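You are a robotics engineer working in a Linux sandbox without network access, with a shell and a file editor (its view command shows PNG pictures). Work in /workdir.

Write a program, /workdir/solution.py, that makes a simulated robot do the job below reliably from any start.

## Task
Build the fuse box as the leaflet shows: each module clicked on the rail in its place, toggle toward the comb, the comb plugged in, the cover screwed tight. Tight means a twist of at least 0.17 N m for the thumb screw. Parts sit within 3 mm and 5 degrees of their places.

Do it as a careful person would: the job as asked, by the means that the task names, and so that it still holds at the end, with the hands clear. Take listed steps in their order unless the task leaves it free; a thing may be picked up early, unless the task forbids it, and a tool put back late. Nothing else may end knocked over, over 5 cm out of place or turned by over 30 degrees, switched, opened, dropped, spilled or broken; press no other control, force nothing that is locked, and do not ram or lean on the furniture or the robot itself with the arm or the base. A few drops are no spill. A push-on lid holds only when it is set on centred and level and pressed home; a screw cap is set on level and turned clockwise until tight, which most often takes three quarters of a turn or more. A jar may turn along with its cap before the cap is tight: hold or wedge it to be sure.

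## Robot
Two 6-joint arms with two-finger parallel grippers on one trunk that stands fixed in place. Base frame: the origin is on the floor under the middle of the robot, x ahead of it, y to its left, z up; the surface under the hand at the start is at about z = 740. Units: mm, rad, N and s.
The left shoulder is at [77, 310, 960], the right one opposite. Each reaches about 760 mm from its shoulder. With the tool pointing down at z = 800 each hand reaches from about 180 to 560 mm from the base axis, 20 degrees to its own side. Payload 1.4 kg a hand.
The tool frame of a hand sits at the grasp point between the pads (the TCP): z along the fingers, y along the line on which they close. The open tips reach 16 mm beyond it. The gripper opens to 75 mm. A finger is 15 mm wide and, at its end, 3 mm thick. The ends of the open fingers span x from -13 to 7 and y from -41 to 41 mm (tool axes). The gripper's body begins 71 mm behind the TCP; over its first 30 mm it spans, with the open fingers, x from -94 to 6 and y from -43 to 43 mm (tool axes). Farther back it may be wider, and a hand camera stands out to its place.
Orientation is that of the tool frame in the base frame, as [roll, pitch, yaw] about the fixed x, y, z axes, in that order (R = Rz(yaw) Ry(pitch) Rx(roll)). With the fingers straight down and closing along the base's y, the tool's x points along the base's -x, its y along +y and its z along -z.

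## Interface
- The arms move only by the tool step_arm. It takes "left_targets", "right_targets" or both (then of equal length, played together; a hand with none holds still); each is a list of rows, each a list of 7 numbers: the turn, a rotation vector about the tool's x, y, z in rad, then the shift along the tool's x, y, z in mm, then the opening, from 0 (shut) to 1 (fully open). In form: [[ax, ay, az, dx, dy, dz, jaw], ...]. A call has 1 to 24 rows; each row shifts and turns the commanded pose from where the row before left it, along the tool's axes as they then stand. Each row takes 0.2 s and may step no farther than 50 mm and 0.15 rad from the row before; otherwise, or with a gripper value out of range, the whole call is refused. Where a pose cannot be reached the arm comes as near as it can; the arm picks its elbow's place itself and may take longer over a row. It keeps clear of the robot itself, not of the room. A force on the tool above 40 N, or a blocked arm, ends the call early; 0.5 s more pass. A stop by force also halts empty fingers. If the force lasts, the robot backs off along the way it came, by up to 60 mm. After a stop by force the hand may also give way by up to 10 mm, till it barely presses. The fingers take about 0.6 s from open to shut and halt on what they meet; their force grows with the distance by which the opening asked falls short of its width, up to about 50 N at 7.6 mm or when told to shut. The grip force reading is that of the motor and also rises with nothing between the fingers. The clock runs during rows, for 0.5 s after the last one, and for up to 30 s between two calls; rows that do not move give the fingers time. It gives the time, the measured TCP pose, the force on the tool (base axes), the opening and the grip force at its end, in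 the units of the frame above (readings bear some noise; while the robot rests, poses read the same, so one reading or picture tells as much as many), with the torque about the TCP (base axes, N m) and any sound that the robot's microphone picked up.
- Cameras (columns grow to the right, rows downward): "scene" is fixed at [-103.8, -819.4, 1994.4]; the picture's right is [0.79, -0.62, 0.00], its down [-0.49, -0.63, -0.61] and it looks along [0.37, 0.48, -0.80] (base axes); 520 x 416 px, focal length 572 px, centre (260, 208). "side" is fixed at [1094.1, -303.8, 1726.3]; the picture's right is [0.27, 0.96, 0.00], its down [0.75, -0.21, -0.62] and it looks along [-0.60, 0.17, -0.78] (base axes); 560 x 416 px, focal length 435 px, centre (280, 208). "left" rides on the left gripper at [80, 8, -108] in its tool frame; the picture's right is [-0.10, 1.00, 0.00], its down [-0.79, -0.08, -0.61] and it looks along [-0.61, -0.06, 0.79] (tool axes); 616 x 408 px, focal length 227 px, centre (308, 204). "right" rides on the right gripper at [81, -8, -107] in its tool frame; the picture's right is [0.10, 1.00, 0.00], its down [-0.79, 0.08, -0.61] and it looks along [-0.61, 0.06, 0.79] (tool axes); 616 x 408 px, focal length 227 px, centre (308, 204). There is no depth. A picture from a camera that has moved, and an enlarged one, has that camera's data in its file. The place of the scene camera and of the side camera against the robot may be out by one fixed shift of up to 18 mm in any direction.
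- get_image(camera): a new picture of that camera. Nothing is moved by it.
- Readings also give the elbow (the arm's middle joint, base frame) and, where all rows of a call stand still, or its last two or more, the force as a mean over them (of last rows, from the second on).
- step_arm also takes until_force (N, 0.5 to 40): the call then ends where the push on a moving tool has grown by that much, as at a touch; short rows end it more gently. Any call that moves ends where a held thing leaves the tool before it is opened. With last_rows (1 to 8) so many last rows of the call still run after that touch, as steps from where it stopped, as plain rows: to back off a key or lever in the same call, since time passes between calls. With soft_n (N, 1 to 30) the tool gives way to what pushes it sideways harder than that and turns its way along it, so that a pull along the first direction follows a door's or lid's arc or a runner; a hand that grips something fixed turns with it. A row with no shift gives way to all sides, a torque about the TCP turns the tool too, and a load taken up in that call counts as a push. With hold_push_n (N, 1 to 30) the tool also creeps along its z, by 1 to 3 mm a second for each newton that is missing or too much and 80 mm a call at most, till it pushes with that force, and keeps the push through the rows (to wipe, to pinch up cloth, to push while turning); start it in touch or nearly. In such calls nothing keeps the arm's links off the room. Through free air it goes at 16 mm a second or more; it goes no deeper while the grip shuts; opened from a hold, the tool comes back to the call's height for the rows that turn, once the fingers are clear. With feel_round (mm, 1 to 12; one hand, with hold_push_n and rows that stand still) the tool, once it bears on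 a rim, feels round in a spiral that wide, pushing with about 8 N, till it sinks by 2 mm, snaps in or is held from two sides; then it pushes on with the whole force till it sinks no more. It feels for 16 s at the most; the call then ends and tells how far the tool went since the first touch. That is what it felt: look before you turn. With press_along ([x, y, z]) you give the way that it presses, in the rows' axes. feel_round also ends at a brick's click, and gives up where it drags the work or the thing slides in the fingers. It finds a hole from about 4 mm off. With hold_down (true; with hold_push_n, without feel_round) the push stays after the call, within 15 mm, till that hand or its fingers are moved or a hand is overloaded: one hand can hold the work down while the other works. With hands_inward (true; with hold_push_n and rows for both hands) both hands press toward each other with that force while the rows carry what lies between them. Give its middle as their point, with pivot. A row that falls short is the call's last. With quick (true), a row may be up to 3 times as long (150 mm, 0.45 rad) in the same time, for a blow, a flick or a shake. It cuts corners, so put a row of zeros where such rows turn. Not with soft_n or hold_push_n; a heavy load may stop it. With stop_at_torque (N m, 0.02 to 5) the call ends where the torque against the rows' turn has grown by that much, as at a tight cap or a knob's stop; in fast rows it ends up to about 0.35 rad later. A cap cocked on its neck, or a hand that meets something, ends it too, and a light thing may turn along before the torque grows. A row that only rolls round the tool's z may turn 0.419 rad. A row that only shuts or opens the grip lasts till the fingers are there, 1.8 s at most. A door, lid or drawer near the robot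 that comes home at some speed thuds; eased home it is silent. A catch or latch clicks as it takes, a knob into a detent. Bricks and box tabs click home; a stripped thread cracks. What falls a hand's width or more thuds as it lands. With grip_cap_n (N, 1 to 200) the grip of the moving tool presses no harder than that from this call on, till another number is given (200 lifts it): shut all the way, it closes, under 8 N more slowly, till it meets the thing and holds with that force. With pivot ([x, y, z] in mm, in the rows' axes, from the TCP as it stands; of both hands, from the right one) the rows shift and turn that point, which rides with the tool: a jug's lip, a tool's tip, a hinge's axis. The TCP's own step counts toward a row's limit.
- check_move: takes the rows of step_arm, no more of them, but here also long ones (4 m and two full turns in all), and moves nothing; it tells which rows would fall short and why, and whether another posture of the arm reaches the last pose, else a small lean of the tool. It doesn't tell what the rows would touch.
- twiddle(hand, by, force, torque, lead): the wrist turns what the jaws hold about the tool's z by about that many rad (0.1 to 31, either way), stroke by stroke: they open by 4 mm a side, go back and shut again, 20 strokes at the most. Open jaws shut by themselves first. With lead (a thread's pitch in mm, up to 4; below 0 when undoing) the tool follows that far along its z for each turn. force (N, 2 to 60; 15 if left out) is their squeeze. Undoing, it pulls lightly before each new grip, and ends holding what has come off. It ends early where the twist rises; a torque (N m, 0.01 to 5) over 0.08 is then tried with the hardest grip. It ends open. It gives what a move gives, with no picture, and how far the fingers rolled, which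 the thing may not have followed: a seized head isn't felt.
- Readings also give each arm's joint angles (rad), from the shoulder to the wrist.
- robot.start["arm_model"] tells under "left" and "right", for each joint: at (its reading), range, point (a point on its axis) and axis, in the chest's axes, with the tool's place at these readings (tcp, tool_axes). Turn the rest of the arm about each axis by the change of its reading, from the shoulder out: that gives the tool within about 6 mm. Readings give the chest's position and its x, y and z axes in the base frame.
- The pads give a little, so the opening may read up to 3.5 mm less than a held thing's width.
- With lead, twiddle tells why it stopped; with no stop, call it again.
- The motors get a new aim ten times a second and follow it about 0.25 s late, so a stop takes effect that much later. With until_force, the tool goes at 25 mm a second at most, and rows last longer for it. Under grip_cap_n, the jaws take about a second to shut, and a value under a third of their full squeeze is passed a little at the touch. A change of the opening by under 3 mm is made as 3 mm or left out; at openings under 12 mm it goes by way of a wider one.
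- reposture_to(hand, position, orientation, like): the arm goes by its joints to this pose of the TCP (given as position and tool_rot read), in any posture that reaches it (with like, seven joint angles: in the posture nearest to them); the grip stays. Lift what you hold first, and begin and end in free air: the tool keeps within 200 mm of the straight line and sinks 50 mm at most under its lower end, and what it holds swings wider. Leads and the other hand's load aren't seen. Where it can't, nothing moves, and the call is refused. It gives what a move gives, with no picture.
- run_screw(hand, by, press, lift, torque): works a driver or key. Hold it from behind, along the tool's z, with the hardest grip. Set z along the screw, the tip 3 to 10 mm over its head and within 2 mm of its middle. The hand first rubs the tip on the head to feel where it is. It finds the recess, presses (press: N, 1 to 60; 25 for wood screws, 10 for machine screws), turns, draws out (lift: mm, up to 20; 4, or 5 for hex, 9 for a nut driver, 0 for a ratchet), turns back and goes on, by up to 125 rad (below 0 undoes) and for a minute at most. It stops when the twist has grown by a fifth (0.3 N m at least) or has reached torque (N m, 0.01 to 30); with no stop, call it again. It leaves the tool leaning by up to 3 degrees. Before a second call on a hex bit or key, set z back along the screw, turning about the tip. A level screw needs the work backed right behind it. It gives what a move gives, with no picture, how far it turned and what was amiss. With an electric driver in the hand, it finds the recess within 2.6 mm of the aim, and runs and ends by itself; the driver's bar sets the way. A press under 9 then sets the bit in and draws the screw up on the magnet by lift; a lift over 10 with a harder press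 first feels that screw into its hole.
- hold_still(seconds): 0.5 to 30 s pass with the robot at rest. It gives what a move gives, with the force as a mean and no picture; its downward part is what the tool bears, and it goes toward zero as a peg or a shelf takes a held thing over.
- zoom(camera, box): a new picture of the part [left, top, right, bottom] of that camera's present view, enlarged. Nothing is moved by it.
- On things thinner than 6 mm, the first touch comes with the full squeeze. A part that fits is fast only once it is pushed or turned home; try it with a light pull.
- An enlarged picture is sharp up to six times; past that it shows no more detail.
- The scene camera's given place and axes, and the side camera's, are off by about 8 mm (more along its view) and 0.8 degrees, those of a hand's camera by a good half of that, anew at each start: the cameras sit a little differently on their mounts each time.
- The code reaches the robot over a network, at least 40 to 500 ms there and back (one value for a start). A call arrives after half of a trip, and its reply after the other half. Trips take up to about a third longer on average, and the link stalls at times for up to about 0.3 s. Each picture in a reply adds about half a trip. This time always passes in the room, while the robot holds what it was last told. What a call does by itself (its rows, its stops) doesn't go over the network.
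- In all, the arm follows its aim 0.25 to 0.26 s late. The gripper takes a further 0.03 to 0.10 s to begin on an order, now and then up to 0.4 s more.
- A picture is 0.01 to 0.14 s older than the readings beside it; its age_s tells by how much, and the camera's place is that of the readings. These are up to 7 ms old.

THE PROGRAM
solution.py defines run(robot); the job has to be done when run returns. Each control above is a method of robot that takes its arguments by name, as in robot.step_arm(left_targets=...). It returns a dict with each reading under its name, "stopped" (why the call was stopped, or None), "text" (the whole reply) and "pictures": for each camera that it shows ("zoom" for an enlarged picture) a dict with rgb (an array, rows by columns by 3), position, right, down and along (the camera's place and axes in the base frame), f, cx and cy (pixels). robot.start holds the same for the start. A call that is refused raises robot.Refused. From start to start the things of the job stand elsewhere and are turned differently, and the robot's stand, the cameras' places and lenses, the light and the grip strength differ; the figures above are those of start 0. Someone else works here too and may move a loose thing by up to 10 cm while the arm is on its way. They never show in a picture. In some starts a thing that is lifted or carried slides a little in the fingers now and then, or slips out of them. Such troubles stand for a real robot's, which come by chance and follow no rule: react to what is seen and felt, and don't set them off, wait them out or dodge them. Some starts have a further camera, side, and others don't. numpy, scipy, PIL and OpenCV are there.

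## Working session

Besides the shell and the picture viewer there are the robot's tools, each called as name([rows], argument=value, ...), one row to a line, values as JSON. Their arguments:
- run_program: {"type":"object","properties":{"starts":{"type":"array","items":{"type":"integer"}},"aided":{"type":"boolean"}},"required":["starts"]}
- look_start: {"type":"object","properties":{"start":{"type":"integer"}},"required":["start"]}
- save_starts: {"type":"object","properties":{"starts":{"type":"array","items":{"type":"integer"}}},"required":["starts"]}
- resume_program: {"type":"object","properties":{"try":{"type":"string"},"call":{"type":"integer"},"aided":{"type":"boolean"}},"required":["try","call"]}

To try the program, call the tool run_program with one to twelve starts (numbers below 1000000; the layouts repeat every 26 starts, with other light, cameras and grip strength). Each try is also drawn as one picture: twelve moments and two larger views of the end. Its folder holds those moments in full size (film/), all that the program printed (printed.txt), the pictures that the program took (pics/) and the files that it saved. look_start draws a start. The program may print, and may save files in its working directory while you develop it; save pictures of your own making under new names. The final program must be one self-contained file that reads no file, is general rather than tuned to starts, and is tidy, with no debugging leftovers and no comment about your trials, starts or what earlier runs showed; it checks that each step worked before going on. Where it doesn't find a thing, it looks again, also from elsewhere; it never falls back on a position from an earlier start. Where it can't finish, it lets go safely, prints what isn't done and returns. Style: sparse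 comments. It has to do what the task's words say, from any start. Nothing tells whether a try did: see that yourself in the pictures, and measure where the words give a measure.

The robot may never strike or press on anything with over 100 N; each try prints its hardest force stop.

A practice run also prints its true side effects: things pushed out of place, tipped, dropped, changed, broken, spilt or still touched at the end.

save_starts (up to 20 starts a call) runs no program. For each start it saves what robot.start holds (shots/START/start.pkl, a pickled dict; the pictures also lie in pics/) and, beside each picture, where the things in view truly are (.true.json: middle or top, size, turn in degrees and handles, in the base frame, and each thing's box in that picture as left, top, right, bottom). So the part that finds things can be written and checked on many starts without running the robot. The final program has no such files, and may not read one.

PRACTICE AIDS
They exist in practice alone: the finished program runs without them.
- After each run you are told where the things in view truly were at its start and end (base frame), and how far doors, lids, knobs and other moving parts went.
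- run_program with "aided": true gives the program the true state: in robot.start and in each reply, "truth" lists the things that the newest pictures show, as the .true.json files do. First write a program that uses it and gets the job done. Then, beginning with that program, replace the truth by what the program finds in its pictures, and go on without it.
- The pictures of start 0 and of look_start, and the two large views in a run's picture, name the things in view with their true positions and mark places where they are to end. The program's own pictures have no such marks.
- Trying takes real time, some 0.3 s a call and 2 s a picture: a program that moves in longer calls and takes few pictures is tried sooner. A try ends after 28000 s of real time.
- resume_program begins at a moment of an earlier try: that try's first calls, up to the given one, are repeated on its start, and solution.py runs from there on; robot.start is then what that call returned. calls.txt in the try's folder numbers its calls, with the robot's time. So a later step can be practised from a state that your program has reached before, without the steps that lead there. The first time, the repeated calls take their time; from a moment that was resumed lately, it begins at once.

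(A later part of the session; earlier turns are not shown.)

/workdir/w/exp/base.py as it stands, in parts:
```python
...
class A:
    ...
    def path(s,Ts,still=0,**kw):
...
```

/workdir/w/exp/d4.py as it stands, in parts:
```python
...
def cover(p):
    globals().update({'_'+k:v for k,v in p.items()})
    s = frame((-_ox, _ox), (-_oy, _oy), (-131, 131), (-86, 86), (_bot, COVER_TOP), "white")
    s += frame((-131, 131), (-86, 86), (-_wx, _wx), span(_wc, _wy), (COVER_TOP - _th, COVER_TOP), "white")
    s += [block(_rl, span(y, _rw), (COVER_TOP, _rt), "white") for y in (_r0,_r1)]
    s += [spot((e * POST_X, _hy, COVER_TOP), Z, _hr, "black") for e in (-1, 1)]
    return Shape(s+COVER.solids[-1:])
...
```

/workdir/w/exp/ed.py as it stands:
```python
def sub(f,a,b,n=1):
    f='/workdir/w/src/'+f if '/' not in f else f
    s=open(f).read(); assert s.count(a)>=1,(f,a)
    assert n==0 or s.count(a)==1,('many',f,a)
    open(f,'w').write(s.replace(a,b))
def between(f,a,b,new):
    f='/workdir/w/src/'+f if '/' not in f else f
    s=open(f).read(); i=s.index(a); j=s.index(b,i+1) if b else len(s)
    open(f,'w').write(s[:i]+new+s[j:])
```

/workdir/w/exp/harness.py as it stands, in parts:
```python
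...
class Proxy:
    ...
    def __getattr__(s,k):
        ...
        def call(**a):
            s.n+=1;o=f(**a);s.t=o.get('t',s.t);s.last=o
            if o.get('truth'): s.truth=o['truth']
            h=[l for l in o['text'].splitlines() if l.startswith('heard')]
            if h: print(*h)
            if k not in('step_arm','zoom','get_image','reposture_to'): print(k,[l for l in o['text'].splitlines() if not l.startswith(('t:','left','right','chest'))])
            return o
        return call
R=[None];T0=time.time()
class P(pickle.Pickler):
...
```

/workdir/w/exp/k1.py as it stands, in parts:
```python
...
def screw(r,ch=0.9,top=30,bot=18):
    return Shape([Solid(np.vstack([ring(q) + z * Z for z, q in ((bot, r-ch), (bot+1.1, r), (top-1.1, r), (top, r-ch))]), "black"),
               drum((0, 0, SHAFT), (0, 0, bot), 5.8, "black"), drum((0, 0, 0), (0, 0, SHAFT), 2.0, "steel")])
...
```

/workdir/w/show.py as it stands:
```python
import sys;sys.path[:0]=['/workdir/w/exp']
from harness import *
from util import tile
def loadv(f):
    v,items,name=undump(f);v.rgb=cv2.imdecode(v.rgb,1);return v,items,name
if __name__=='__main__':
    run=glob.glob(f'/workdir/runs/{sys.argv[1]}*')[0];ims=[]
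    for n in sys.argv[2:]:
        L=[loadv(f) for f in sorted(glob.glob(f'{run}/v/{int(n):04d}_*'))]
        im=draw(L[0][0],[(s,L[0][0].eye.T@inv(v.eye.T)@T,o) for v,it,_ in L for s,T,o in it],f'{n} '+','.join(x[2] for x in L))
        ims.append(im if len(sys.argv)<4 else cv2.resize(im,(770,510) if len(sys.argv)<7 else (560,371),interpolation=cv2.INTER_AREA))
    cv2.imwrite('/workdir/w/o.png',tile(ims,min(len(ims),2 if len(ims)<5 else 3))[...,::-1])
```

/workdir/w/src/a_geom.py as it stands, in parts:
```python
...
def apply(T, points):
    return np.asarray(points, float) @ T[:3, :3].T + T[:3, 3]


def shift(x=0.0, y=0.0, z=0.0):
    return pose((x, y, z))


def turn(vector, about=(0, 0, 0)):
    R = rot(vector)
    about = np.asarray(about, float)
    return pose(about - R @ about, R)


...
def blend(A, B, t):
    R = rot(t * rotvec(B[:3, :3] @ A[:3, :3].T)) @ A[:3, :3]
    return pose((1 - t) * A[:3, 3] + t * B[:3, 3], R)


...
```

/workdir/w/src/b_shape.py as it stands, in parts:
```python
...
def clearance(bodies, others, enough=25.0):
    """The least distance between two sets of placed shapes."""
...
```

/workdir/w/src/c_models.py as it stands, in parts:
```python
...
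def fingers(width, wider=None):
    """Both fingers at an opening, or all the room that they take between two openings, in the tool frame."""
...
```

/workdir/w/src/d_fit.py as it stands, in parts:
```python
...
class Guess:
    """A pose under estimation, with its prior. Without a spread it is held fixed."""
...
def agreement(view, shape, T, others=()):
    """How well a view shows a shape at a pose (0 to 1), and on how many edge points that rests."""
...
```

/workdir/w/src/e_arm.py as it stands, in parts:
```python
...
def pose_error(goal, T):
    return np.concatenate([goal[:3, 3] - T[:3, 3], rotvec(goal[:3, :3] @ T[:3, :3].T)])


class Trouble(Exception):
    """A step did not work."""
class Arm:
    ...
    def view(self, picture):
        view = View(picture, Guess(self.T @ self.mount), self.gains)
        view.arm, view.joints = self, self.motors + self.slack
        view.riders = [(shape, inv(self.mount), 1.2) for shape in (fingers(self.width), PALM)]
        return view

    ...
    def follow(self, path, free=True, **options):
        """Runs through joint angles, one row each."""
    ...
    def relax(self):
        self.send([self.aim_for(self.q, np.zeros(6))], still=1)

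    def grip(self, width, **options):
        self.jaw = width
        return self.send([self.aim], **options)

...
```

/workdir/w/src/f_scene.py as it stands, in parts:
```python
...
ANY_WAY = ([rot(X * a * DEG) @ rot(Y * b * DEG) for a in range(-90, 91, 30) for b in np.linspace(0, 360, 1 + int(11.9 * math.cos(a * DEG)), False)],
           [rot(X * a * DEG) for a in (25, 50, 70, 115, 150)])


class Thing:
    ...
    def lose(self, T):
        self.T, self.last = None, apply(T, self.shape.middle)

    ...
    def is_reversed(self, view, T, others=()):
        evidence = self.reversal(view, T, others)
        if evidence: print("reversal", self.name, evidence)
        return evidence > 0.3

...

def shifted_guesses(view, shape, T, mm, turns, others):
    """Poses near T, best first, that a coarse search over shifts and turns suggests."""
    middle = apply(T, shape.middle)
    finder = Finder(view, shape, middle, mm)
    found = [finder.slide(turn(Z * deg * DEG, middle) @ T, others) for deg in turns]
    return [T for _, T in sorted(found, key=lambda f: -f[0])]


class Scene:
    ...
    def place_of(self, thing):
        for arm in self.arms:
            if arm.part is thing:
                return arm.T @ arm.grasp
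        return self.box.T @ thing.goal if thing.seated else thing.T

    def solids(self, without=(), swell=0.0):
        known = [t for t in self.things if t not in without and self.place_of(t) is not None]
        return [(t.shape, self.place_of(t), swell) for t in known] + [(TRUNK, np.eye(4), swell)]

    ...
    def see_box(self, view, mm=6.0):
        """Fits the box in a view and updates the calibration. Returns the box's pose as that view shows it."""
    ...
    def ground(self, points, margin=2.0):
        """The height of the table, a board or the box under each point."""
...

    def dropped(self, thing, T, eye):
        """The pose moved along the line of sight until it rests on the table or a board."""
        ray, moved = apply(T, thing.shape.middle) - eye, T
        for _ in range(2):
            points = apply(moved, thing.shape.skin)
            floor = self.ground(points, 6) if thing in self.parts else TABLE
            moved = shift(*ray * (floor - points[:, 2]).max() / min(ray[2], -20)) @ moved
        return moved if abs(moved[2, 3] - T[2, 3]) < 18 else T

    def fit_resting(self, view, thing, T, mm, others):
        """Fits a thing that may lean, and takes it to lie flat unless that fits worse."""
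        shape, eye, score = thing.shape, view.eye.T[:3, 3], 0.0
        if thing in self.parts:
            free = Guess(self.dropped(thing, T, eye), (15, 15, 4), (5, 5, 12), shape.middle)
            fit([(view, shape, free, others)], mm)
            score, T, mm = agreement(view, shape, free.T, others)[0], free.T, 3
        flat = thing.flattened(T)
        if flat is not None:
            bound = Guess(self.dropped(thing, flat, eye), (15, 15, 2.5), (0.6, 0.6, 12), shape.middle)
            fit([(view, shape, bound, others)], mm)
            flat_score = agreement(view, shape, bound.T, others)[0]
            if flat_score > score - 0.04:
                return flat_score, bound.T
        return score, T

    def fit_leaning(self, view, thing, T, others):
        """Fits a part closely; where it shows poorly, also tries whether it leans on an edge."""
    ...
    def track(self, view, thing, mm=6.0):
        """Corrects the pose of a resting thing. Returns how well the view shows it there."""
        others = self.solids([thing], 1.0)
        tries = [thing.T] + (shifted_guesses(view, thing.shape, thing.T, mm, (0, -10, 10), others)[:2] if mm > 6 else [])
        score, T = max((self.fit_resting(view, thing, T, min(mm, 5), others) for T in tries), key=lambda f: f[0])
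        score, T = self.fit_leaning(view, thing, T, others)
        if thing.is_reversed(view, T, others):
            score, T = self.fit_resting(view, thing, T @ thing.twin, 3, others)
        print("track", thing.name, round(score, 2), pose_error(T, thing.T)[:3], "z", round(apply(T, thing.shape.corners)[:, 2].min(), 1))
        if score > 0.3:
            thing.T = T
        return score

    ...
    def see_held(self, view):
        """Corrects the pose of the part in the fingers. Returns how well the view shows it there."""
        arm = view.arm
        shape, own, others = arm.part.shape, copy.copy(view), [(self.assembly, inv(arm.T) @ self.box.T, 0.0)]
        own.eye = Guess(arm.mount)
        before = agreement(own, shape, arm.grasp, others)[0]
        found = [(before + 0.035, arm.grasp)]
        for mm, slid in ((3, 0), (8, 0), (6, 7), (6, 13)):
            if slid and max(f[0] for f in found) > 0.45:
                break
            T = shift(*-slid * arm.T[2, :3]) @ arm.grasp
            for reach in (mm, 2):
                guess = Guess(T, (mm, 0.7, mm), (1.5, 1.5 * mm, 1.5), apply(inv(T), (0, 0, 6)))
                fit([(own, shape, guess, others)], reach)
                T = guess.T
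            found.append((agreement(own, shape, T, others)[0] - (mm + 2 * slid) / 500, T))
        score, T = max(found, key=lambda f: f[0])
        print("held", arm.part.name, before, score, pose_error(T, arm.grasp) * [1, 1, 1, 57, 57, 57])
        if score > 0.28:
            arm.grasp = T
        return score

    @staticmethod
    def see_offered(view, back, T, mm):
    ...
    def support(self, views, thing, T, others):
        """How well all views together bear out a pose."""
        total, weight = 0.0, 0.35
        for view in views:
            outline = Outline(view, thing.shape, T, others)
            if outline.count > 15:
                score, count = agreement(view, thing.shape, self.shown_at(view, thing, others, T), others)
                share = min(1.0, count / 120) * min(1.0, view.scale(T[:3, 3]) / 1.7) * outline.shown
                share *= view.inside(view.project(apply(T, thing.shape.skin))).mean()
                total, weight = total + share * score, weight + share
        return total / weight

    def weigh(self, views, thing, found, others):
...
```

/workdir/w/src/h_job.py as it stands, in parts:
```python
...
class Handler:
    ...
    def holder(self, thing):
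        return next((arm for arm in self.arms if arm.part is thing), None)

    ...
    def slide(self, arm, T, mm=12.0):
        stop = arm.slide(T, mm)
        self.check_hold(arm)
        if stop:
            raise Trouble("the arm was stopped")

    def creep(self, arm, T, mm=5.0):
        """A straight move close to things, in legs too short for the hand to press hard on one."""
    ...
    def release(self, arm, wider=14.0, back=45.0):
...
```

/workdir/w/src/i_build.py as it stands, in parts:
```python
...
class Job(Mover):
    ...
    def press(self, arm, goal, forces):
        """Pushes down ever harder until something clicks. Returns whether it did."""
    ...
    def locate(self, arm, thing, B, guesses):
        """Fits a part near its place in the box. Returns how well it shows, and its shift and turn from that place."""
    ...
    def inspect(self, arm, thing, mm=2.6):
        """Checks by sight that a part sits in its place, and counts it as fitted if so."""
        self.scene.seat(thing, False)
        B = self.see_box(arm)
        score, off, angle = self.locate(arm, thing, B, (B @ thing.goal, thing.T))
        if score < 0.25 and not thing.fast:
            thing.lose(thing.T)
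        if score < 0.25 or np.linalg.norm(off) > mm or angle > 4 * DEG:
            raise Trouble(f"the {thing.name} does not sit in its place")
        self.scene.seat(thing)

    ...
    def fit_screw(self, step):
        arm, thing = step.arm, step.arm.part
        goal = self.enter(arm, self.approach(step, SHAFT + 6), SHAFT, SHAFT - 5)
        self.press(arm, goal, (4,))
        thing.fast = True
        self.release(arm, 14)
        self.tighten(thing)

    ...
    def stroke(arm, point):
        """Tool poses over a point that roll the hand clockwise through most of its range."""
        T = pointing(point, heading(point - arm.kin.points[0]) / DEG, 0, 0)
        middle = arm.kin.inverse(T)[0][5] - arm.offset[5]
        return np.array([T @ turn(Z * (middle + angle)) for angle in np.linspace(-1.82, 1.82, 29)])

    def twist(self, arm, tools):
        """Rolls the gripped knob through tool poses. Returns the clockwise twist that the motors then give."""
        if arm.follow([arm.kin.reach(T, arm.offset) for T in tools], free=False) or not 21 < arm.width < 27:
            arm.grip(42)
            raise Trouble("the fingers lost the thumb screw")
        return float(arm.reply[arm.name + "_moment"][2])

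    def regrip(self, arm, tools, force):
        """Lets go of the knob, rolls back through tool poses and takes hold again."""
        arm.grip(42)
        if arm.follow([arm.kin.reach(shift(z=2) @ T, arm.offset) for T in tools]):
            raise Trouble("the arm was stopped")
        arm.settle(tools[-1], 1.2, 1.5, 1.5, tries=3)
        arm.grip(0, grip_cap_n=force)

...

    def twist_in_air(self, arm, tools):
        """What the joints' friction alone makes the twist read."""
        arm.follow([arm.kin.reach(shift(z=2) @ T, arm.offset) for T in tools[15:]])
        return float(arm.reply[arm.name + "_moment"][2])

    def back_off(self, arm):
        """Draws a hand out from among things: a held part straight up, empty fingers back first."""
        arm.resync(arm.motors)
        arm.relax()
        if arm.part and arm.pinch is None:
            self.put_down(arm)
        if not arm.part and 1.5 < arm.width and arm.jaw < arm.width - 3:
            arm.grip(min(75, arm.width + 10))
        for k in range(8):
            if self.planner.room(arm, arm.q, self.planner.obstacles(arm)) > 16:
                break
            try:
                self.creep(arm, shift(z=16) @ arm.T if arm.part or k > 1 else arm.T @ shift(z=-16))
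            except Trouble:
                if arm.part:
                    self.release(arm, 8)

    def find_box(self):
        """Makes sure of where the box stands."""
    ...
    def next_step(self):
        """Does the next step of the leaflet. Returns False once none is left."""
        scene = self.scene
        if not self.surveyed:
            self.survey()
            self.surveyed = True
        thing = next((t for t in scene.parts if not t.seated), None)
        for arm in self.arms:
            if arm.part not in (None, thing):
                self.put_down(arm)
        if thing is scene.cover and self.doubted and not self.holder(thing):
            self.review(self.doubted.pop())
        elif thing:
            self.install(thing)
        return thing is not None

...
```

View /workdir/w/o.png

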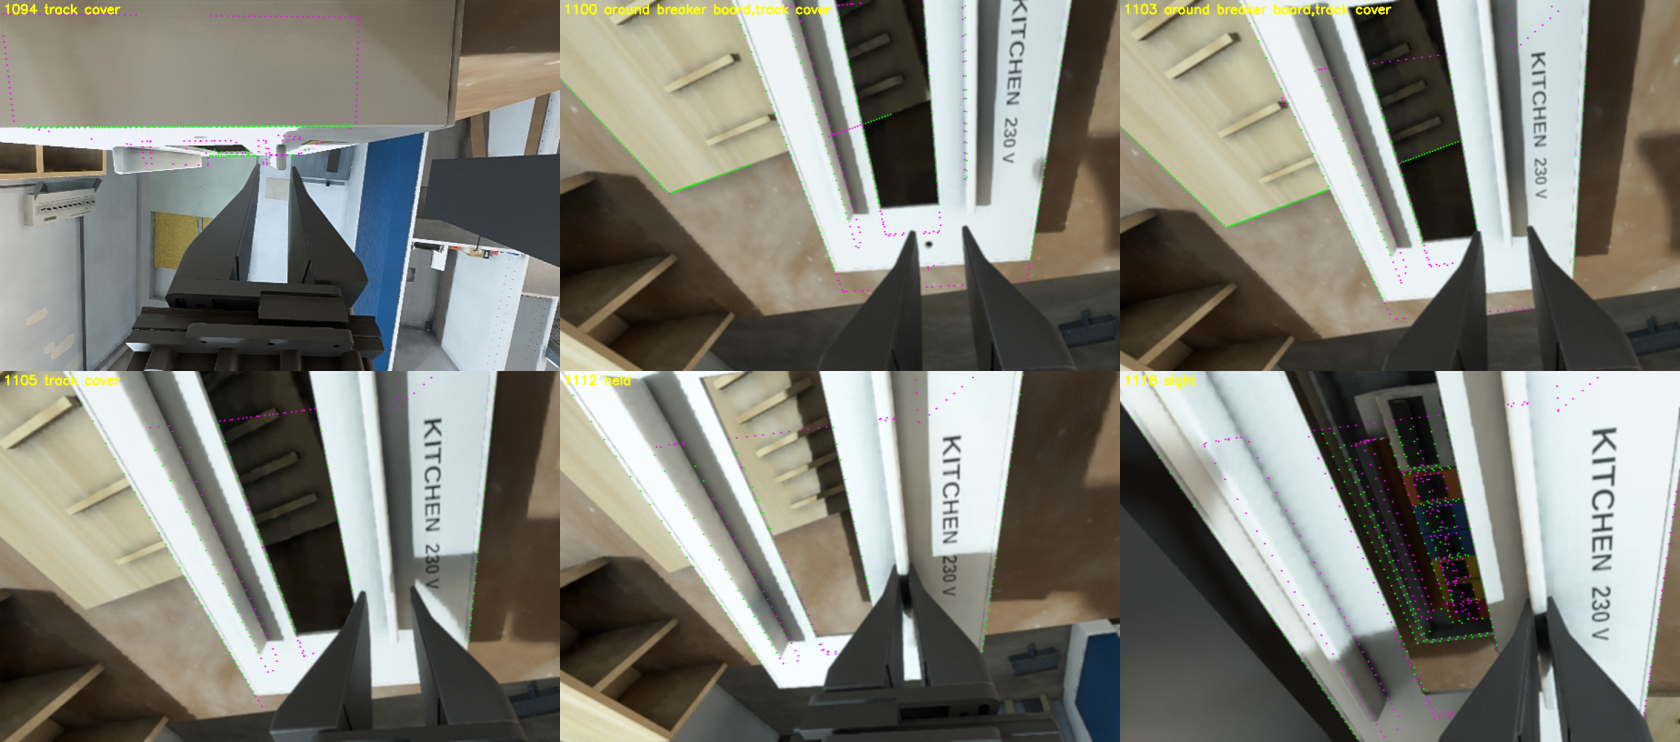

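```bash
cd /workdir/w/exp; cat > e1.py <<'E'
from ed import *
# 1 cover
sub('f_scene.py','''        score, T = self.fit_leaning(view, thing, T, others)
        if thing.is_reversed(view, T, others):''','''        if thing is self.cover:
            score, T = max((self.fit_resting(view, thing, T @ shift(x=x), 5, others) for x in LENGTHWISE), key=lambda f: f[0])
        score, T = self.fit_leaning(view, thing, T, others)
        if thing.is_reversed(view, T, others):''')
sub('f_scene.py','''           [rot(X * a * DEG) for a in (25, 50, 70, 115, 150)])
''','''           [rot(X * a * DEG) for a in (25, 50, 70, 115, 150)])
LENGTHWISE = (0, -9, 9, -18, 18, -27, 27, -36, 36)  # the cover's long edges fit anywhere along its length
''')
between('f_scene.py','''        found = [(before + 0.035, arm.grasp)]''','''        print("held"''','''        found = [(before + 0.035, arm.grasp)]

        def attempt(T, mm, penalty):
            for reach in (mm, 2):
                guess = Guess(T, (mm, 0.7, mm), (1.5, 1.5 * mm, 1.5), apply(inv(T), (0, 0, 6)))
                fit([(own, shape, guess, others)], reach)
                T = guess.T
            found.append((agreement(own, shape, T, others)[0] - penalty, T))

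        for mm, slid in ((3, 0), (8, 0), (6, 7), (6, 13)):
            if not slid or max(f[0] for f in found) < 0.45:
                attempt(shift(*-slid * arm.T[2, :3]) @ arm.grasp, mm, (mm + 2 * slid) / 500)
        score, T = max(found, key=lambda f: f[0])
        for x in LENGTHWISE[1:] if shape is COVER and score < 0.66 else ():
            attempt(T @ shift(x=x), 5, 0.04)
        score, T = max(found, key=lambda f: f[0])
''')
E
python e1.py; cat > t30.py <<'E'
import sys;sys.path[:0]=['/workdir/w']
from show import *
import glob
for f in ['1100_track_cover','1103_track_cover','1105_track_cover','1112_held','1116_held','1117_held','1064_track_cover','1066_track_cover','1076_held','1082_held']:
    v,it,_=loadv(f'/workdir/runs/042_start9/v/{f}.pkl');s,T,o=it[0]
    out=[]
    for x in LENGTHWISE:
        U_=T@shift(x=x)
        for r in (5,2):
            g=Guess(U_,5,2,s.middle);fit([(v,s,g,o)],r);U_=g.T
        out.append((round((inv(T)@U_)[0,3]),round(agreement(v,s,U_,o)[0],2)))
    print(f,sorted(out))
E
python t30.py
```

```text
1100_track_cover [(-25, 0.72), (-25, 0.73), (-25, 0.73), (-8, 0.56), (0, 0.53), (9, 0.49), (17, 0.46), (26, 0.44), (36, 0.4)]
1103_track_cover [(-25, 0.77), (-25, 0.78), (-25, 0.78), (-6, 0.56), (0, 0.56), (10, 0.51), (17, 0.51), (26, 0.49), (34, 0.44)]
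1105_track_cover [(-36, 0.63), (-20, 0.71), (-20, 0.73), (-11, 0.56), (1, 0.54), (8, 0.53), (17, 0.49), (26, 0.47), (37, 0.47)]
1112_held [(-36, 0.58), (-21, 0.61), (-20, 0.57), (-9, 0.48), (1, 0.46), (8, 0.43), (19, 0.39), (28, 0.37), (37, 0.35)]
1116_held [(-35, 0.48), (-21, 0.51), (-20, 0.5), (-8, 0.48), (-1, 0.41), (8, 0.38), (16, 0.38), (27, 0.35), (37, 0.34)]
1117_held [(-36, 0.49), (-21, 0.55), (-20, 0.51), (-7, 0.45), (3, 0.41), (10, 0.37), (15, 0.41), (26, 0.39), (35, 0.39)]
1064_track_cover [(-28, 0.32), (-20, 0.32), (-13, 0.29), (-8, 0.28), (3, 0.46), (11, 0.53), (17, 0.31), (24, 0.29), (38, 0.22)]
1066_track_cover [(-34, 0.35), (-26, 0.37), (-12, 0.38), (-1, 0.55), (2, 0.57), (9, 0.57), (14, 0.51), (28, 0.26), (37, 0.24)]
1076_held [(-30, 0.8), (-24, 0.8), (-12, 0.78), (-6, 0.37), (-1, 0.41), (4, 0.66), (11, 0.56), (27, 0.49), (34, 0.48)]
1082_held [(-33, 0.7), (-22, 0.7), (-17, 0.36), (-10, 0.42), (1, 0.78), (7, 0.82), (17, 0.79), (27, 0.74), (36, 0.75)]
```

```bash
cd /workdir/w/exp; cat > e2.py <<'E'
from ed import *
sub('f_scene.py','''        others = self.solids([thing], 1.0)
        tries = [thing.T] + (shifted''','''        others = self.solids([thing], 1.0)
        if edge_on(view, thing.shape, thing.T):
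            return 0.5
        tries = [thing.T] + (shifted''')
sub('f_scene.py','''        before = agreement(own, shape, arm.grasp, others)[0]
''','''        if edge_on(own, shape, arm.grasp):
            return
        before = agreement(own, shape, arm.grasp, others)[0]
''')
sub('f_scene.py','''        """Corrects the pose of the part in the fingers. Returns how well the view shows it there."""''','''        """Corrects the pose of the part in the fingers."""''')
sub('f_scene.py','''            arm.grasp = T
        return score
''','''            arm.grasp = T
''')
sub('f_scene.py','''shape is COVER and score < 0.66 else''','''shape is COVER and score < 0.62 else''')
sub('f_scene.py','''def shifted_guesses(''','''def edge_on(view, shape, T):
    """Whether a camera is too low over the cover to tell where it is."""
    return shape is COVER and apply(inv(T), view.eye.T[:3, 3])[2] < COVER_TOP + 30


def shifted_guesses(''')
E
python e2.py; grep -n "see_held" ../src/*.py; cd /workdir/runs/042_start9; sed -n '/^\[131[0-9]\]/,$p' log.txt | head -60; cd ../042_start13; grep -n -i -E "screw|TROUBLE" log.txt | head -70
```

```text
../src/f_scene.py:301:    def see_held(self, view):
../src/h_job.py:212:        self.scene.see_held(view)
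../src/h_job.py:219:        self.scene.see_held(view)
../src/i_build.py:27:        scene.see_held(view)
../src/i_build.py:38:        scene.see_held(wide)
[1315] held cover 0.54 0.57 [0. 0. 0. 0. 0. 0.]
[1315] under cover 0.3 208 96.0 [ 0.  -0.   0.1 -0.   0.   0. ] [ 1.4  0.1  0.4  0.5  0.2 -0.4]
[1315] TROUBLE Trying again: the box was not seen under the cover.
[1315] == STATE trouble t 1834.4 cpu 205.62 wall 2594.34
[1318] blocked [-2.  -3.  12.8] [-5.1  6.7 -4.6]
[1325] blocked [ 0.2  0.3 10. ] [ 7.3 -6.8 -0.7]
[1335] box right 0.39 off [0.9 1.1 2.7] [ 9.  -8.6 -0.5] surprise 0.6
[1337] box right 0.4 off [-0.6  2.  -0. ] [ 9.7 13.3 -1.4] surprise 1.5
[1338] inspect comb 0.0 [0. 0. 0. 0. 0. 0.]
[1338] TROUBLE Trying again: the comb does not sit in its place.
[1338] == STATE trouble t 1879.8 cpu 212.37 wall 2655.06
[1344] box right 0.41 off [0.5 1.1 2.6] [  9.5 -19.1   3. ] surprise 1.0
[1351] track cover 0.36 [-7.7 10.8 -9.5] z 761.8
[1351] detect comb 0.0 False
[1358] detect comb 0.21 (array([ 470.7, -682.4,  748.9]), array([-0. ,  0.9,  0.5]))
[1366] detect comb 0.24 (array([642.5, 595.2, 748.9]), array([0. , 0.9, 0.5]))
[1366] detect comb 0.34 (array([642.5, 595.2, 748.9]), array([0. , 0.9, 0.5]))
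[1366] chain comb None
[1371] track comb 0.06 [-32.3   6.6   0. ] z 740.0
[1378] detect comb 0.0 False
[1385] detect comb 0.0 False
[1393] detect comb 0.0 False
[1393] detect comb 0.0 False
[1453] detect comb 0.0 False
[1453] detect comb 0.07 (array([ 309.8, -694.8,  748.4]), array([-0. ,  0.8,  0.6]))
[1527] detect comb 0.02 (array([675.7, 588.9, 747.6]), array([0. , 0.6, 0.8]))
[1527] detect comb 0.08 (array([794.5, -79.1, 774. ]), array([0.4, 0.7, 0.6]))
[1527] TROUBLE Trying again: the comb was not found.
[1527] == STATE trouble t 2111.0 cpu 314.94 wall 2951.55
[1533] box right 0.43 off [ 2.3 -0.6  0.6] [-1.6 -4.1  0.3] surprise 0.7
[1542] detect comb 0.0 False
[1549] detect comb 0.0 False
[1557] detect comb 0.0 False
[1557] detect comb 0.0 False
[1617] detect comb 0.0 False
[1617] detect comb 0.0 False
[1691] detect comb 0.1 (array([779.8, -88.8, 753.5]), array([-0.2,  0.7,  0.7]))
[1691] detect comb 0.05 (array([796.1, -75.9, 771.9]), array([0.4, 0.5, 0.8]))
[1691] TROUBLE Trying again: the comb was not found.
[1691] == STATE trouble t 2313.9 cpu 382.33 wall 3194.44
[1697] box right 0.44 off [ 1.6 -0.8  0.4] [-2.4 -3.6  0.1] surprise 0.6
[1706] detect comb 0.0 False
[1713] detect comb 0.0 False
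[1721] detect comb 0.0 False
[1721] detect comb 0.02 (array([571.7, 579.4, 774.8]), array([0.5, 0.5, 0.7]))
[1781] detect comb 0.0 False
[1781] detect comb 0.08 (array([ 300.4, -696.4,  748.4]), array([-0. ,  0.8,  0.6]))
[1855] detect comb 0.03 (array([779.3, 627.5, 751.9]), array([0., 0., 1.]))
[1855] detect comb 0.05 (array([571.7, 579.4, 774.8]), array([0.5, 0.5, 0.7]))
[1855] TROUBLE Trying again: the comb was not found.
[1855] == STATE trouble t 2529.1 cpu 453.05 wall 3455.9
[1861] box right 0.44 off [ 1.2 -0.3  0.6] [ 0.  -0.7  1.1] surprise 0.4
[1870] detect comb 0.0 False
[1877] detect comb 0.0 False
[1885] detect comb 0.0 False
[1885] detect comb 0.0 False
[1945] detect comb 0.0 False
[1945] detect comb 0.0 False
[2019] detect comb 0.13 (array([768. , -90.5, 751.6]), array([-0.1,  0.7,  0.7]))
[2019] detect comb 0.0 False
40:[85] detect thumb screw 0.43 (array([ 413.7, -520. ,  766.7]), array([-0.,  0.,  1.]))
41:[85] detect thumb screw 0.42 (array([ 741.5, -367.1,  754.9]), array([ 0., -0., -1.]))
509:[857] around thumb screw 0.0 0 0.0 [0. 0. 0.]
548:[928] chain thumb screw None
549:[931] track thumb screw 0.57 [-2.9 -4.1 -0.4] z 739.5
550:[931] chain thumb screw ['right 4.4 air', 'left 24.4 fit']
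551:[934] track thumb screw 0.56 [-0.5 -1.1  0.6] z 740.6
552:[936] track thumb screw 0.54 [-1.   1.  -0.6] z 740.1
554:[943] closed thumb screw 3.5 of 4.4
555:[946] held thumb screw 0.08 0.54 [-8.6  0.   5.8  0.  -0.1 -0.6]
556:[946] chain thumb screw None
557:[946] put down thumb screw [ 323.5 -282.1  770.7] 45.15
558:[961] TROUBLE Trying again: found no way to go on with the thumb screw.
559:[961] == STATE trouble t 1689.1 cpu 167.65 wall 2055.61
561:[975] detect thumb screw 0.32 (array([ 332. , -268.3,  755.2]), array([-0., -0., -1.]))
562:[982] detect thumb screw 0.37 (array([ 332.5, -267.1,  755.2]), array([-0.,  0., -1.]))
563:[990] detect thumb screw 0.41 (array([ 332. , -272.4,  747.1]), array([ 0., -0.,  1.]))
564:[990] chain thumb screw ['right 24.4 fit']
565:[993] track thumb screw 0.52 [-0.8 -0.4 -3.2] z 728.8
566:[995] track thumb screw 0.48 [ 1.1  1.  -3.6] z 725.2
568:[1000] closed thumb screw 23.5 of 24.4
569:[1003] held thumb screw 0.22 0.38 [-3.5  0.7  5.5 -0.4 -0.8 -0.2]
570:[1003] chain thumb screw ['right 24.4 fit']
571:[1007] held thumb screw 0.48 0.52 [0. 0. 0. 0. 0. 0.]
573:[1009] held thumb screw 0.47 0.51 [0. 0. 0. 0. 0. 0.]
575:[1016] held thumb screw 0.43 0.47 [0. 0. 0. 0. 0. 0.]
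587:[1038] inspect thumb screw 0.68 [-0.8 -0.7 -2.5  1.9  1.2  0.3]
692:[1317] TROUBLE Trying again: the thumb screw would not get tight.
693:[1317] == STATE trouble t 2564.3 cpu 196.7 wall 3203.63
696:[1335] inspect thumb screw 0.48 [-0.2 -1.1  2.7  1.5 -0.7  0.3]
801:[1600] TROUBLE Trying again: the thumb screw would not get tight.
802:[1600] == STATE trouble t 3306.6 cpu 201.72 wall 4367.64
805:[1618] inspect thumb screw 0.66 [-0.3 -1.3 -1.9  2.1  1.7  0. ]
910:[1897] TROUBLE Trying again: the thumb screw would not get tight.
911:[1897] == STATE trouble t 4076.6 cpu 207.41 wall 5281.43
914:[1915] inspect thumb screw 0.63 [-1.4 -3.  -1.6  3.4  1.   0.2]
1019:[2183] TROUBLE Trying again: the thumb screw would not get tight.
1020:[2183] == STATE trouble t 4829.3 cpu 213.45 wall 6179.14
1023:[2201] inspect thumb screw 0.06 [ 0.2  0.1 -0.2  0.1  0.4  0. ]
1024:[2201] TROUBLE Trying again: the thumb screw does not stand in its hole.
1025:[2201] == STATE trouble t 4874.8 cpu 214.28 wall 6208.5
1027:[2220] detect thumb screw 0.04 (array([ 457.3, -689.1,  752.8]), array([-0.,  1.,  0.]))
1028:[2227] detect thumb screw 0.04 (array([ 457.3, -689.1,  752.8]), array([-0.,  1.,  0.]))
1029:[2235] detect thumb screw 0.04 (array([ 457.3, -689.1,  752.8]), array([-0.,  1.,  0.]))
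1030:[2235] detect thumb screw 0.52 (array([336.1,  95.2, 835.4]), array([-0. ,  0.1,  1. ]))
1031:[2235] chain thumb screw ['left 24.4 fit']
1032:[2239] track thumb screw 0.48 [-2.9 -8.8  9.9] z 830.4
1033:[2241] track thumb screw 0.66 [  2.8   2.3 -13.7] z 816.5
1035:[2245] closed thumb screw 23.5 of 24.4
1036:[2248] held thumb screw 0.51 0.68 [-3.2 -0.3  4.2  0.4 -0.7 -0.1]
1037:[2248] chain thumb screw ['left 24.4 fit']
1038:[2251] held thumb screw 0.56 0.59 [0. 0. 0. 0. 0. 0.]
1040:[2253] held thumb screw 0.54 0.58 [0. 0. 0. 0. 0. 0.]
1042:[2259] held thumb screw 0.51 0.55 [0. 0. 0. 0. 0. 0.]
1045:[2263] held thumb screw 0.52 0.55 [0. 0. 0. 0. 0. 0.]
1057:[2282] inspect thumb screw 0.69 [ 0.6  1.  -3.4  0.4  1.8  0.1]
1162:[2549] TROUBLE Trying again: the thumb screw would not get tight.
1163:[2549] == STATE trouble t 5737.9 cpu 243.54 wall 7299.02
1166:[2567] inspect thumb screw 0.41 [-1.6 -2.4  4.1  3.  -1.6 -0.2]
1271:[2826] TROUBLE Trying again: the thumb screw would not get tight.
1272:[2834] Not done: thumb screw, thumb screw.
```

```bash
cd /workdir/w/exp; cat > t31.py <<'E'
import sys;sys.path[:0]=['/workdir/w']
from show import *
import glob
F=turn(X*math.pi,(0,0,24))
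for s_ in (13,0,1,5,6,7):
  for f in sorted(glob.glob(f'/workdir/runs/042_start{s_}/v/*'))[-400:]:
    if not('held' in f or 'thumb' in f): continue
    if s_==13 and int(f.split('/')[-1][:4])>1040: continue
    v,it,_=loadv(f)
    if not it or it[0][0] is not SCREW: continue
    s,T,o=it[0];out=[]
    for U_ in (T,T@F):
        for r in (3,2):
            g=Guess(U_,2,1,(0,0,24));fit([(v,s,g,o)],r);U_=g.T
        out.append(agreement(v,s,U_,o))
    print(s_,f.split('/')[-1],'up',round(T[2,2],1),[(round(a,2),b) for a,b in out],'FLIP' if out[1][0]>out[0][0] else '')
E
python t31.py | cut -c1-110 | head -110
```

```text
13 0857_around_thumb_screw.pkl up 1.0 [(0.0, 0), (0.0, 0)] 
13 0931_track_thumb_screw.pkl up -1.0 [(0.58, 100), (0.44, 74)] 
13 0934_track_thumb_screw.pkl up -1.0 [(0.56, 102), (0.36, 85)] 
13 0936_track_thumb_screw.pkl up -1.0 [(0.53, 128), (0.34, 99)] 
13 0946_held.pkl up -1.0 [(0.57, 86), (0.37, 102)] 
13 0975_find_thumb_screw.pkl up 1.0 [(0.49, 109), (0.47, 146)] 
13 0982_find_thumb_screw.pkl up 1.0 [(0.08, 113), (0.07, 152)] 
13 0990_find_thumb_screw.pkl up 1.0 [(0.48, 110), (0.44, 152)] 
13 0993_track_thumb_screw.pkl up 1.0 [(0.55, 94), (0.46, 127)] 
13 0995_track_thumb_screw.pkl up 1.0 [(0.5, 114), (0.41, 156)] 
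13 1003_held.pkl up 1.0 [(0.4, 87), (0.28, 136)] 
13 1007_held.pkl up 1.0 [(0.48, 87), (0.48, 135)] 
13 1009_held.pkl up 1.0 [(0.47, 96), (0.47, 154)] FLIP
13 1016_held.pkl up 1.0 [(0.45, 98), (0.4, 154)] 
0 0122_track_thumb_screw.pkl up 1.0 [(0.58, 89), (0.45, 122)] 
0 0124_track_thumb_screw.pkl up 1.0 [(0.46, 106), (0.3, 144)] 
0 0131_held.pkl up 1.0 [(0.39, 77), (0.24, 123)] 
0 0134_held.pkl up 1.0 [(0.37, 77), (0.22, 123)] 
0 0145_track_thumb_screw.pkl up 1.0 [(0.62, 99), (0.43, 135)] 
0 0783_around_thumb_screw.pkl up 1.0 [(0.0, 0), (0.0, 0)] 
0 0937_track_thumb_screw.pkl up 1.0 [(0.64, 90), (0.47, 122)] 
0 0939_track_thumb_screw.pkl up 1.0 [(0.48, 105), (0.32, 144)] 
0 0948_held.pkl up 1.0 [(0.4, 80), (0.25, 128)] 
0 0952_held.pkl up 1.0 [(0.7, 81), (0.4, 125)] 
0 0954_held.pkl up 1.0 [(0.67, 90), (0.4, 142)] 
0 0960_held.pkl up 1.0 [(0.65, 89), (0.39, 143)] 
0 0965_held.pkl up 1.0 [(0.65, 90), (0.38, 140)] 
0 1082_track_thumb_screw.pkl up 1.0 [(0.6, 91), (0.46, 122)] 
0 1084_track_thumb_screw.pkl up 1.0 [(0.56, 106), (0.4, 145)] 
0 1092_held.pkl up 1.0 [(0.41, 79), (0.24, 122)] 
0 1096_held.pkl up 1.0 [(0.6, 73), (0.35, 123)] 
0 1098_held.pkl up 1.0 [(0.6, 84), (0.35, 137)] 
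0 1103_held.pkl up 1.0 [(0.57, 85), (0.34, 140)] 
0 1107_held.pkl up 1.0 [(0.6, 83), (0.34, 140)] 
1 0090_around_thumb_screw.pkl up 1.0 [(0.58, 35), (0.55, 28)] 
1 0119_track_thumb_screw.pkl up 1.0 [(0.62, 91), (0.47, 125)] 
1 0121_track_thumb_screw.pkl up 1.0 [(0.6, 109), (0.41, 147)] 
1 0130_held.pkl up 1.0 [(0.58, 74), (0.35, 133)] 
1 0134_held.pkl up 1.0 [(0.61, 73), (0.36, 131)] 
1 0145_track_thumb_screw.pkl up 1.0 [(0.01, 102), (0.01, 139)] 
1 0153_find_thumb_screw.pkl up 0.5 [(0.54, 99), (0.3, 125)] 
1 0160_find_thumb_screw.pkl up 0.5 [(0.53, 99), (0.29, 111)] 
1 0168_find_thumb_screw.pkl up 0.5 [(0.52, 110), (0.35, 143)] 
1 0172_track_thumb_screw.pkl up 1.0 [(0.52, 91), (0.42, 125)] 
1 0174_track_thumb_screw.pkl up 1.0 [(0.52, 110), (0.35, 150)] 
1 0184_held.pkl up 1.0 [(0.59, 76), (0.36, 127)] 
1 0187_held.pkl up 1.0 [(0.53, 82), (0.33, 127)] 
1 0199_track_thumb_screw.pkl up 1.0 [(0.09, 101), (0.1, 140)] FLIP
1 0206_find_thumb_screw.pkl up 0.5 [(0.44, 99), (0.24, 110)] 
1 0213_find_thumb_screw.pkl up 0.5 [(0.5, 91), (0.26, 118)] 
1 0221_find_thumb_screw.pkl up 0.5 [(0.54, 98), (0.29, 124)] 
1 0224_track_thumb_screw.pkl up 0.5 [(0.42, 98), (0.25, 80)] 
1 0226_track_thumb_screw.pkl up 0.5 [(0.41, 133), (0.27, 100)] 
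1 0235_held.pkl up 0.3 [(0.32, 120), (0.25, 79)] 
1 0238_held.pkl up 0.2 [(0.47, 115), (0.37, 80)] 
1 0251_track_thumb_screw.pkl up 0.0 [(0.4, 121), (0.28, 92)] 
1 0968_around_thumb_screw.pkl up 0.0 [(0.42, 185), (0.31, 143)] 
1 1150_track_thumb_screw.pkl up -0.0 [(0.36, 90), (0.25, 120)] 
1 1152_track_thumb_screw.pkl up -0.0 [(0.33, 115), (0.24, 152)] 
1 1162_held.pkl up -0.0 [(0.5, 86), (0.34, 130)] 
1 1166_held.pkl up -0.0 [(0.45, 81), (0.29, 126)] 
1 1180_track_thumb_screw.pkl up -0.0 [(0.37, 108), (0.27, 144)] 
1 1186_track_thumb_screw.pkl up -0.0 [(0.36, 114), (0.38, 90)] FLIP
1 1188_track_thumb_screw.pkl up -0.0 [(0.39, 118), (0.39, 98)] 
1 1199_held.pkl up -0.0 [(0.26, 42), (0.28, 33)] FLIP
1 1202_held.pkl up 0.0 [(0.52, 33), (0.59, 28)] FLIP
1 1226_held.pkl up 0.0 [(0.68, 73), (0.42, 123)] 
1 1232_held.pkl up 1.0 [(0.58, 75), (0.33, 121)] 
1 1234_held.pkl up 1.0 [(0.55, 82), (0.33, 140)] 
1 1240_held.pkl up 1.0 [(0.57, 82), (0.32, 138)] 
1 1244_held.pkl up 1.0 [(0.57, 83), (0.32, 138)] 
1 1254_held.pkl up 1.0 [(0.52, 82), (0.31, 137)] 
1 1261_held.pkl up 1.0 [(0.56, 81), (0.33, 136)] 
1 1267_held.pkl up 1.0 [(0.59, 83), (0.34, 138)] 
1 1385_track_thumb_screw.pkl up 0.5 [(0.51, 97), (0.44, 114)] 
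1 1387_track_thumb_screw.pkl up 0.6 [(0.52, 116), (0.47, 136)] 
1 1399_held.pkl up 0.6 [(0.54, 93), (0.45, 111)] 
1 1403_held.pkl up 1.0 [(0.46, 90), (0.4, 114)] 
1 1405_held.pkl up 1.0 [(0.46, 102), (0.38, 125)] 
1 1414_held.pkl up 1.0 [(0.51, 101), (0.42, 126)] 
1 1417_held.pkl up 1.0 [(0.5, 100), (0.41, 123)] 
5 0937_track_thumb_screw.pkl up 1.0 [(0.63, 89), (0.42, 125)] 
5 0939_track_thumb_screw.pkl up 1.0 [(0.58, 100), (0.39, 145)] 
5 0949_held.pkl up 1.0 [(0.52, 77), (0.25, 129)] 
5 0953_held.pkl up 1.0 [(0.59, 77), (0.31, 131)] 
5 0955_held.pkl up 1.0 [(0.58, 87), (0.29, 145)] 
5 0963_held.pkl up 1.0 [(0.58, 89), (0.31, 147)] 
5 0969_held.pkl up 1.0 [(0.59, 87), (0.31, 148)] 
5 1162_track_thumb_screw.pkl up 1.0 [(0.56, 98), (0.42, 134)] 
5 1164_track_thumb_screw.pkl up 1.0 [(0.43, 116), (0.28, 158)] 
5 1174_held.pkl up 1.0 [(0.47, 84), (0.27, 141)] 
5 1177_held.pkl up 1.0 [(0.65, 84), (0.38, 137)] 
5 1179_held.pkl up 1.0 [(0.65, 93), (0.37, 157)] 
5 1184_held.pkl up 1.0 [(0.61, 92), (0.34, 159)] 
6 0154_track_thumb_screw.pkl up 1.0 [(0.66, 90), (0.51, 122)] 
6 0156_track_thumb_screw.pkl up 1.0 [(0.52, 108), (0.36, 145)] 
6 0164_held.pkl up 1.0 [(0.46, 73), (0.26, 127)] 
6 0167_held.pkl up 1.0 [(0.4, 76), (0.24, 127)] 
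6 0181_track_thumb_screw.pkl up 1.0 [(0.04, 101), (0.03, 134)] 
6 0188_find_thumb_screw.pkl up -0.0 [(0.42, 124), (0.33, 99)] 
6 0195_find_thumb_screw.pkl up -0.0 [(0.45, 128), (0.3, 101)] 
6 0203_find_thumb_screw.pkl up -0.0 [(0.42, 116), (0.24, 91)] 
6 1136_track_thumb_screw.pkl up 1.0 [(0.01, 80), (0.0, 114)] 
6 1144_find_thumb_screw.pkl up -1.0 [(0.51, 146), (0.53, 116)] FLIP
6 1151_find_thumb_screw.pkl up -1.0 [(0.44, 156), (0.44, 122)] 
6 1159_find_thumb_screw.pkl up -1.0 [(0.51, 147), (0.45, 106)] 
6 1163_track_thumb_screw.pkl up -1.0 [(0.57, 113), (0.56, 84)] 
6 1165_track_thumb_screw.pkl up -1.0 [(0.54, 136), (0.5, 101)] 
6 1175_held.pkl up -1.0 [(0.45, 92), (0.43, 84)] 
6 1178_held.pkl up 0.0 [(0.57, 91), (0.58, 85)] FLIP
```

```bash
cd /workdir/runs/042_start5; grep -n -B6 -A6 "lost the thumb" log.txt | cut -c1-170 | head -60; head -c 600 calls.txt; ls
```

```text
548-[1015] stroke 2 [12. 13.] 14.0 [-0.1  0.7  1. ]
549-[1024] stroke 3 [13. 13.] 13.0 [-0.1  0.5  1.9]
550-[1031] stroke 4 [14. 11.] 13.0 [-0.   0.5 -0.6]
551-[1040] stroke 5 [14. 13.] 13.0 [ 0.1  0.6 -1.6]
552-[1047] stroke 6 [10. 12.] 13.0 [ 0.1  0.3 -1.6]
553-[1057] stroke 7 [14. 10.] 13.0 [ 0.1 -0.6  2.9]
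554:[1067] TROUBLE Trying again: the fingers lost the thumb screw.
555-[1067] == STATE trouble t 1570.4 cpu 144.46 wall 2050.02
556-[1075] box left 0.51 off [ 1.3 -0.3  0.6] [-5.7 -1.7  3.1] surprise 0.5
557-[1078] box left 0.49 off [ 1.  -0.8 -1.4] [  0.2 -14.1  -1.8] surprise 1.6
558-[1079] inspect thumb screw 0.62 [-0.2  0.5  1.9  0.7  2.4  0.4]
559-[1090] stroke 0 [13. 11.] 8.0 [1.3 1.3 0.6]
560-[1100] stroke 1 [12. 12.] 11.0 [-0.8 -1.  -2. ]
561-[1110] stroke 2 [13. 27.] 12.0 [ 0.3 -0.6  1.1]
562:[1118] TROUBLE Trying again: the fingers lost the thumb screw.
563-[1118] == STATE trouble t 1676.6 cpu 145.72 wall 2192.04
564-[1126] box left 0.52 off [-0.1  0.3  0.6] [-2.9  0.3  1.3] surprise 0.4
565-[1129] box left 0.5 off [ 0.  -0.9 -1. ] [ 1.  -6.7 -2.1] surprise 1.0
566-[1130] inspect thumb screw 0.63 [-0.4  0.8  1.   0.8  2.2  0.3]
567-[1142] stroke 0 [24. 25.] 10.0 [-0.3 -0.  -1. ]
568-[1149]   firm 30.0 [-0.5  1.2  2.3]
1 0.8 s reposture_to
2 1.6 s step_arm
3 1.7 s zoom
4 2.9 s step_arm
5 3.0 s zoom
6 3.9 s reposture_to
7 4.7 s step_arm
8 4.8 s zoom
9 6.0 s step_arm
10 6.1 s zoom
11 11.7 s step_arm
12 12.9 s step_arm
13 17.7 s step_arm
14 17.8 s zoom
15 17.9 s zoom
16 18.1 s zoom
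17 18.2 s zoom
18 18.3 s zoom
19 18.4 s zoom
20 21.3 s step_arm
21 21.4 s zoom
22 21.5 s zoom
23 21.6 s zoom
24 21.7 s zoom
25 21.8 s zoom
26 21.9 s zoom
27 26.2 s step_arm
28 26.3 s zoom
29 26.4 s zoom
30 26.5 s zoom
31 26.6 s zoom
32 26.8 s zoom
33 26.9 s zoom
34 32.4 s step_arm
35 33.7 s step_arm
36 33.8 s zoom
37 33.9 s zoom
38 3calls.txt
film
film.png
log.txt
moves.pkl
pics
printed.txt
solution.py
state1067.pkl
state1118.pkl
state1157.pkl
state1298.pkl
state1304.pkl
state223.pkl
state305.pkl
state400.pkl
state464.pkl
state535.pkl
state606.pkl
state666.pkl
state734.pkl
state798.pkl
state86.pkl
state871.pkl
state934.pkl
v
```

```bash
cd /workdir/w/exp; cat > e3.py <<'E'
from ed import *
# sink penalty
sub('f_scene.py','''    def dropped(self, thing, T, eye):''','''    def sinking(self, thing, T):
        """What counts against the pose of a screw that reaches into the ground: from above, both its ends look alike."""
        if thing.shape is not SCREW:
            return 0.0
        if self.cover.seated and any(gap(self.box.T @ screw.goal @ shift(z=5.5), T)[0] < 5 for screw in self.screws):
            return 0.0
        points = apply(T, SCREW.corners)
        return 0.04 * max(0.0, (self.ground(points, 8) - points[:, 2]).max() - 5)

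    def dropped(self, thing, T, eye):''')
sub('f_scene.py','''            score, T, mm = agreement(view, shape, free.T, others)[0], free.T, 3''','''            score, T, mm = agreement(view, shape, free.T, others)[0] - self.sinking(thing, free.T), free.T, 3''')
sub('f_scene.py','''            flat_score = agreement(view, shape, bound.T, others)[0]
''','''            flat_score = agreement(view, shape, bound.T, others)[0] - self.sinking(thing, bound.T)
''')
sub('f_scene.py','''        return total / weight
''','''        return total / weight - self.sinking(thing, T)
''')
# back_off
sub('i_build.py','''            try:
                self.creep(arm, shift(z=16) @ arm.T if arm.part or k > 1 else arm.T @ shift(z=-16))
            except Trouble:
                if arm.part:
                    self.release(arm, 8)
''','''            may_click = arm.part in [self.scene.module] + self.scene.breakers
            try:
                move = self.slide if arm.part and not may_click else self.creep
                move(arm, shift(z=16) @ arm.T if arm.part or k > 1 else arm.T @ shift(z=-16), 5)
            except Trouble:
                if arm.part and may_click:
                    self.release(arm, 8)
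''')
sub('i_build.py','''        if thing is scene.cover and self.doubted and not self.holder(thing):
''','''        if thing is scene.cover and thing.T is not None and clearance([(COVER, scene.place_of(thing))], [(BOX, scene.box.T)], 9) < 9:
            self.doubted = ()
        if thing is scene.cover and self.doubted and not self.holder(thing):
''')
sub('i_build.py','''        self.press(arm, goal, (4,))
        thing.fast = True
''','''        self.press(arm, goal, (4,))
''')
between('i_build.py','''    def twist(self, arm, tools):''','''    def regrip(''','''    def twist(self, arm, tools):
        """Rolls the gripped knob through tool poses. Returns the clockwise twist that the motors then give, or None without a hold."""
        if arm.follow([arm.kin.reach(T, arm.offset) for T in tools], free=False):
            arm.grip(42)
            raise Trouble("the arm was stopped")
        if not 21 < arm.width < 27: print("knob width", arm.width)
        return float(arm.reply[arm.name + "_moment"][2]) if 20 < arm.width < 28 else None

''')
between('i_build.py','''        B = self.see_box(arm)
        score, off, _ = self.locate(arm, thing, B, [shift(z=z)''','''    def twist_in_air(''','''        B, off = self.see_screw(arm, thing)
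        if not thing.fast and (off is None or not 2 < off[2] < 9.5):
            thing.lose(thing.T)
            raise Trouble("the thumb screw does not stand in its hole")
        thing.fast = True
        tools = self.stroke(arm, apply(B @ thing.goal, grip) + (0 if off is None else off * [0.5, 0.5, 0]))
        self.creep(arm, shift(z=2) @ tools[14], 6)
        idle, tight, misses = [self.twist_in_air(arm, tools)], False, 0
        for k in range(18):
            self.regrip(arm, tools[::-1], 9)
            felt = [self.twist(arm, tools[1:21]), self.twist(arm, tools[21:])]
            print("stroke", k, felt, np.median(idle) * 100, pose_error(arm.T, tools[-1])[:3], arm.width)
            if None in felt:
                misses += 1
            elif np.mean(felt) < np.median(idle) + 0.07 and k < 13:
                idle += felt
            else:
                tight = self.twist_hard(arm, tools, np.median(idle))
            if tight or misses > 3:
                break
        arm.relax()
        arm.grip(42)
        self.slide(arm, shift(z=40) @ arm.T, 6)
        if tight:
            return self.inspect(arm, thing, 4.0)
        off = self.see_screw(arm, thing)[1]
        thing.fast = off is not None and off[2] < 3.3
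        raise Trouble("the thumb screw would not get tight")

    def see_screw(self, arm, thing):
        """The pose of the box, and the shift of a screw from its tight place, or None if it is not in its hole."""
        B = self.see_box(arm)
        score, off, _ = self.locate(arm, thing, B, [shift(z=z) @ B @ thing.goal for z in (0, 3, 6)])
        return B, off if score > 0.25 and np.linalg.norm(off[:2]) < 4.5 else None

    def twist_hard(self, arm, tools, idle):
        """Turns with a firm grip, in small steps. Returns whether the screw is tight."""
        self.regrip(arm, tools[:15:-1], 24)
        for before, tool in zip(tools[16:], tools[17:]):
            twist = self.twist(arm, [blend(before, tool, 0.5), tool])
            print("  firm", twist and (twist - idle) * 100, pose_error(arm.T, tool)[:3])
            if twist is None or twist - idle > self.TWIST:
                return twist is not None
        return False

''')
sub('/workdir/w/exp/harness.py','''            s.n+=1;o=f(**a)''','''            if time.time()-T0>LIMIT[0]: raise RuntimeError('wall limit')
            s.n+=1;o=f(**a)''')
sub('/workdir/w/exp/harness.py','''R=[None];T0=time.time()''','''R=[None];T0=time.time();LIMIT=[4300]''')
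E
python e3.py; cd /workdir/w/exp; python -c "
from harness import *"; cat /workdir/solution.py
```

```text
import sys;sys.path[:0]=['/workdir/w/exp']
from harness import *
def run(robot):
    begin(robot);J=Job(R[0])
    guarded(J,lambda:(J.build(),J.finish()))
```

```bash
cd /workdir/w/exp; python - <<'E'
from ed import *
sub('i_build.py','thing.fast = off is not None and off[2] < 3.3','thing.fast = misses <= 3 if off is None else off[2] < 3.3')
E
rm -rf ../src_bak3; cp -r ../src ../src_bak3
```

```text
(no output)
```

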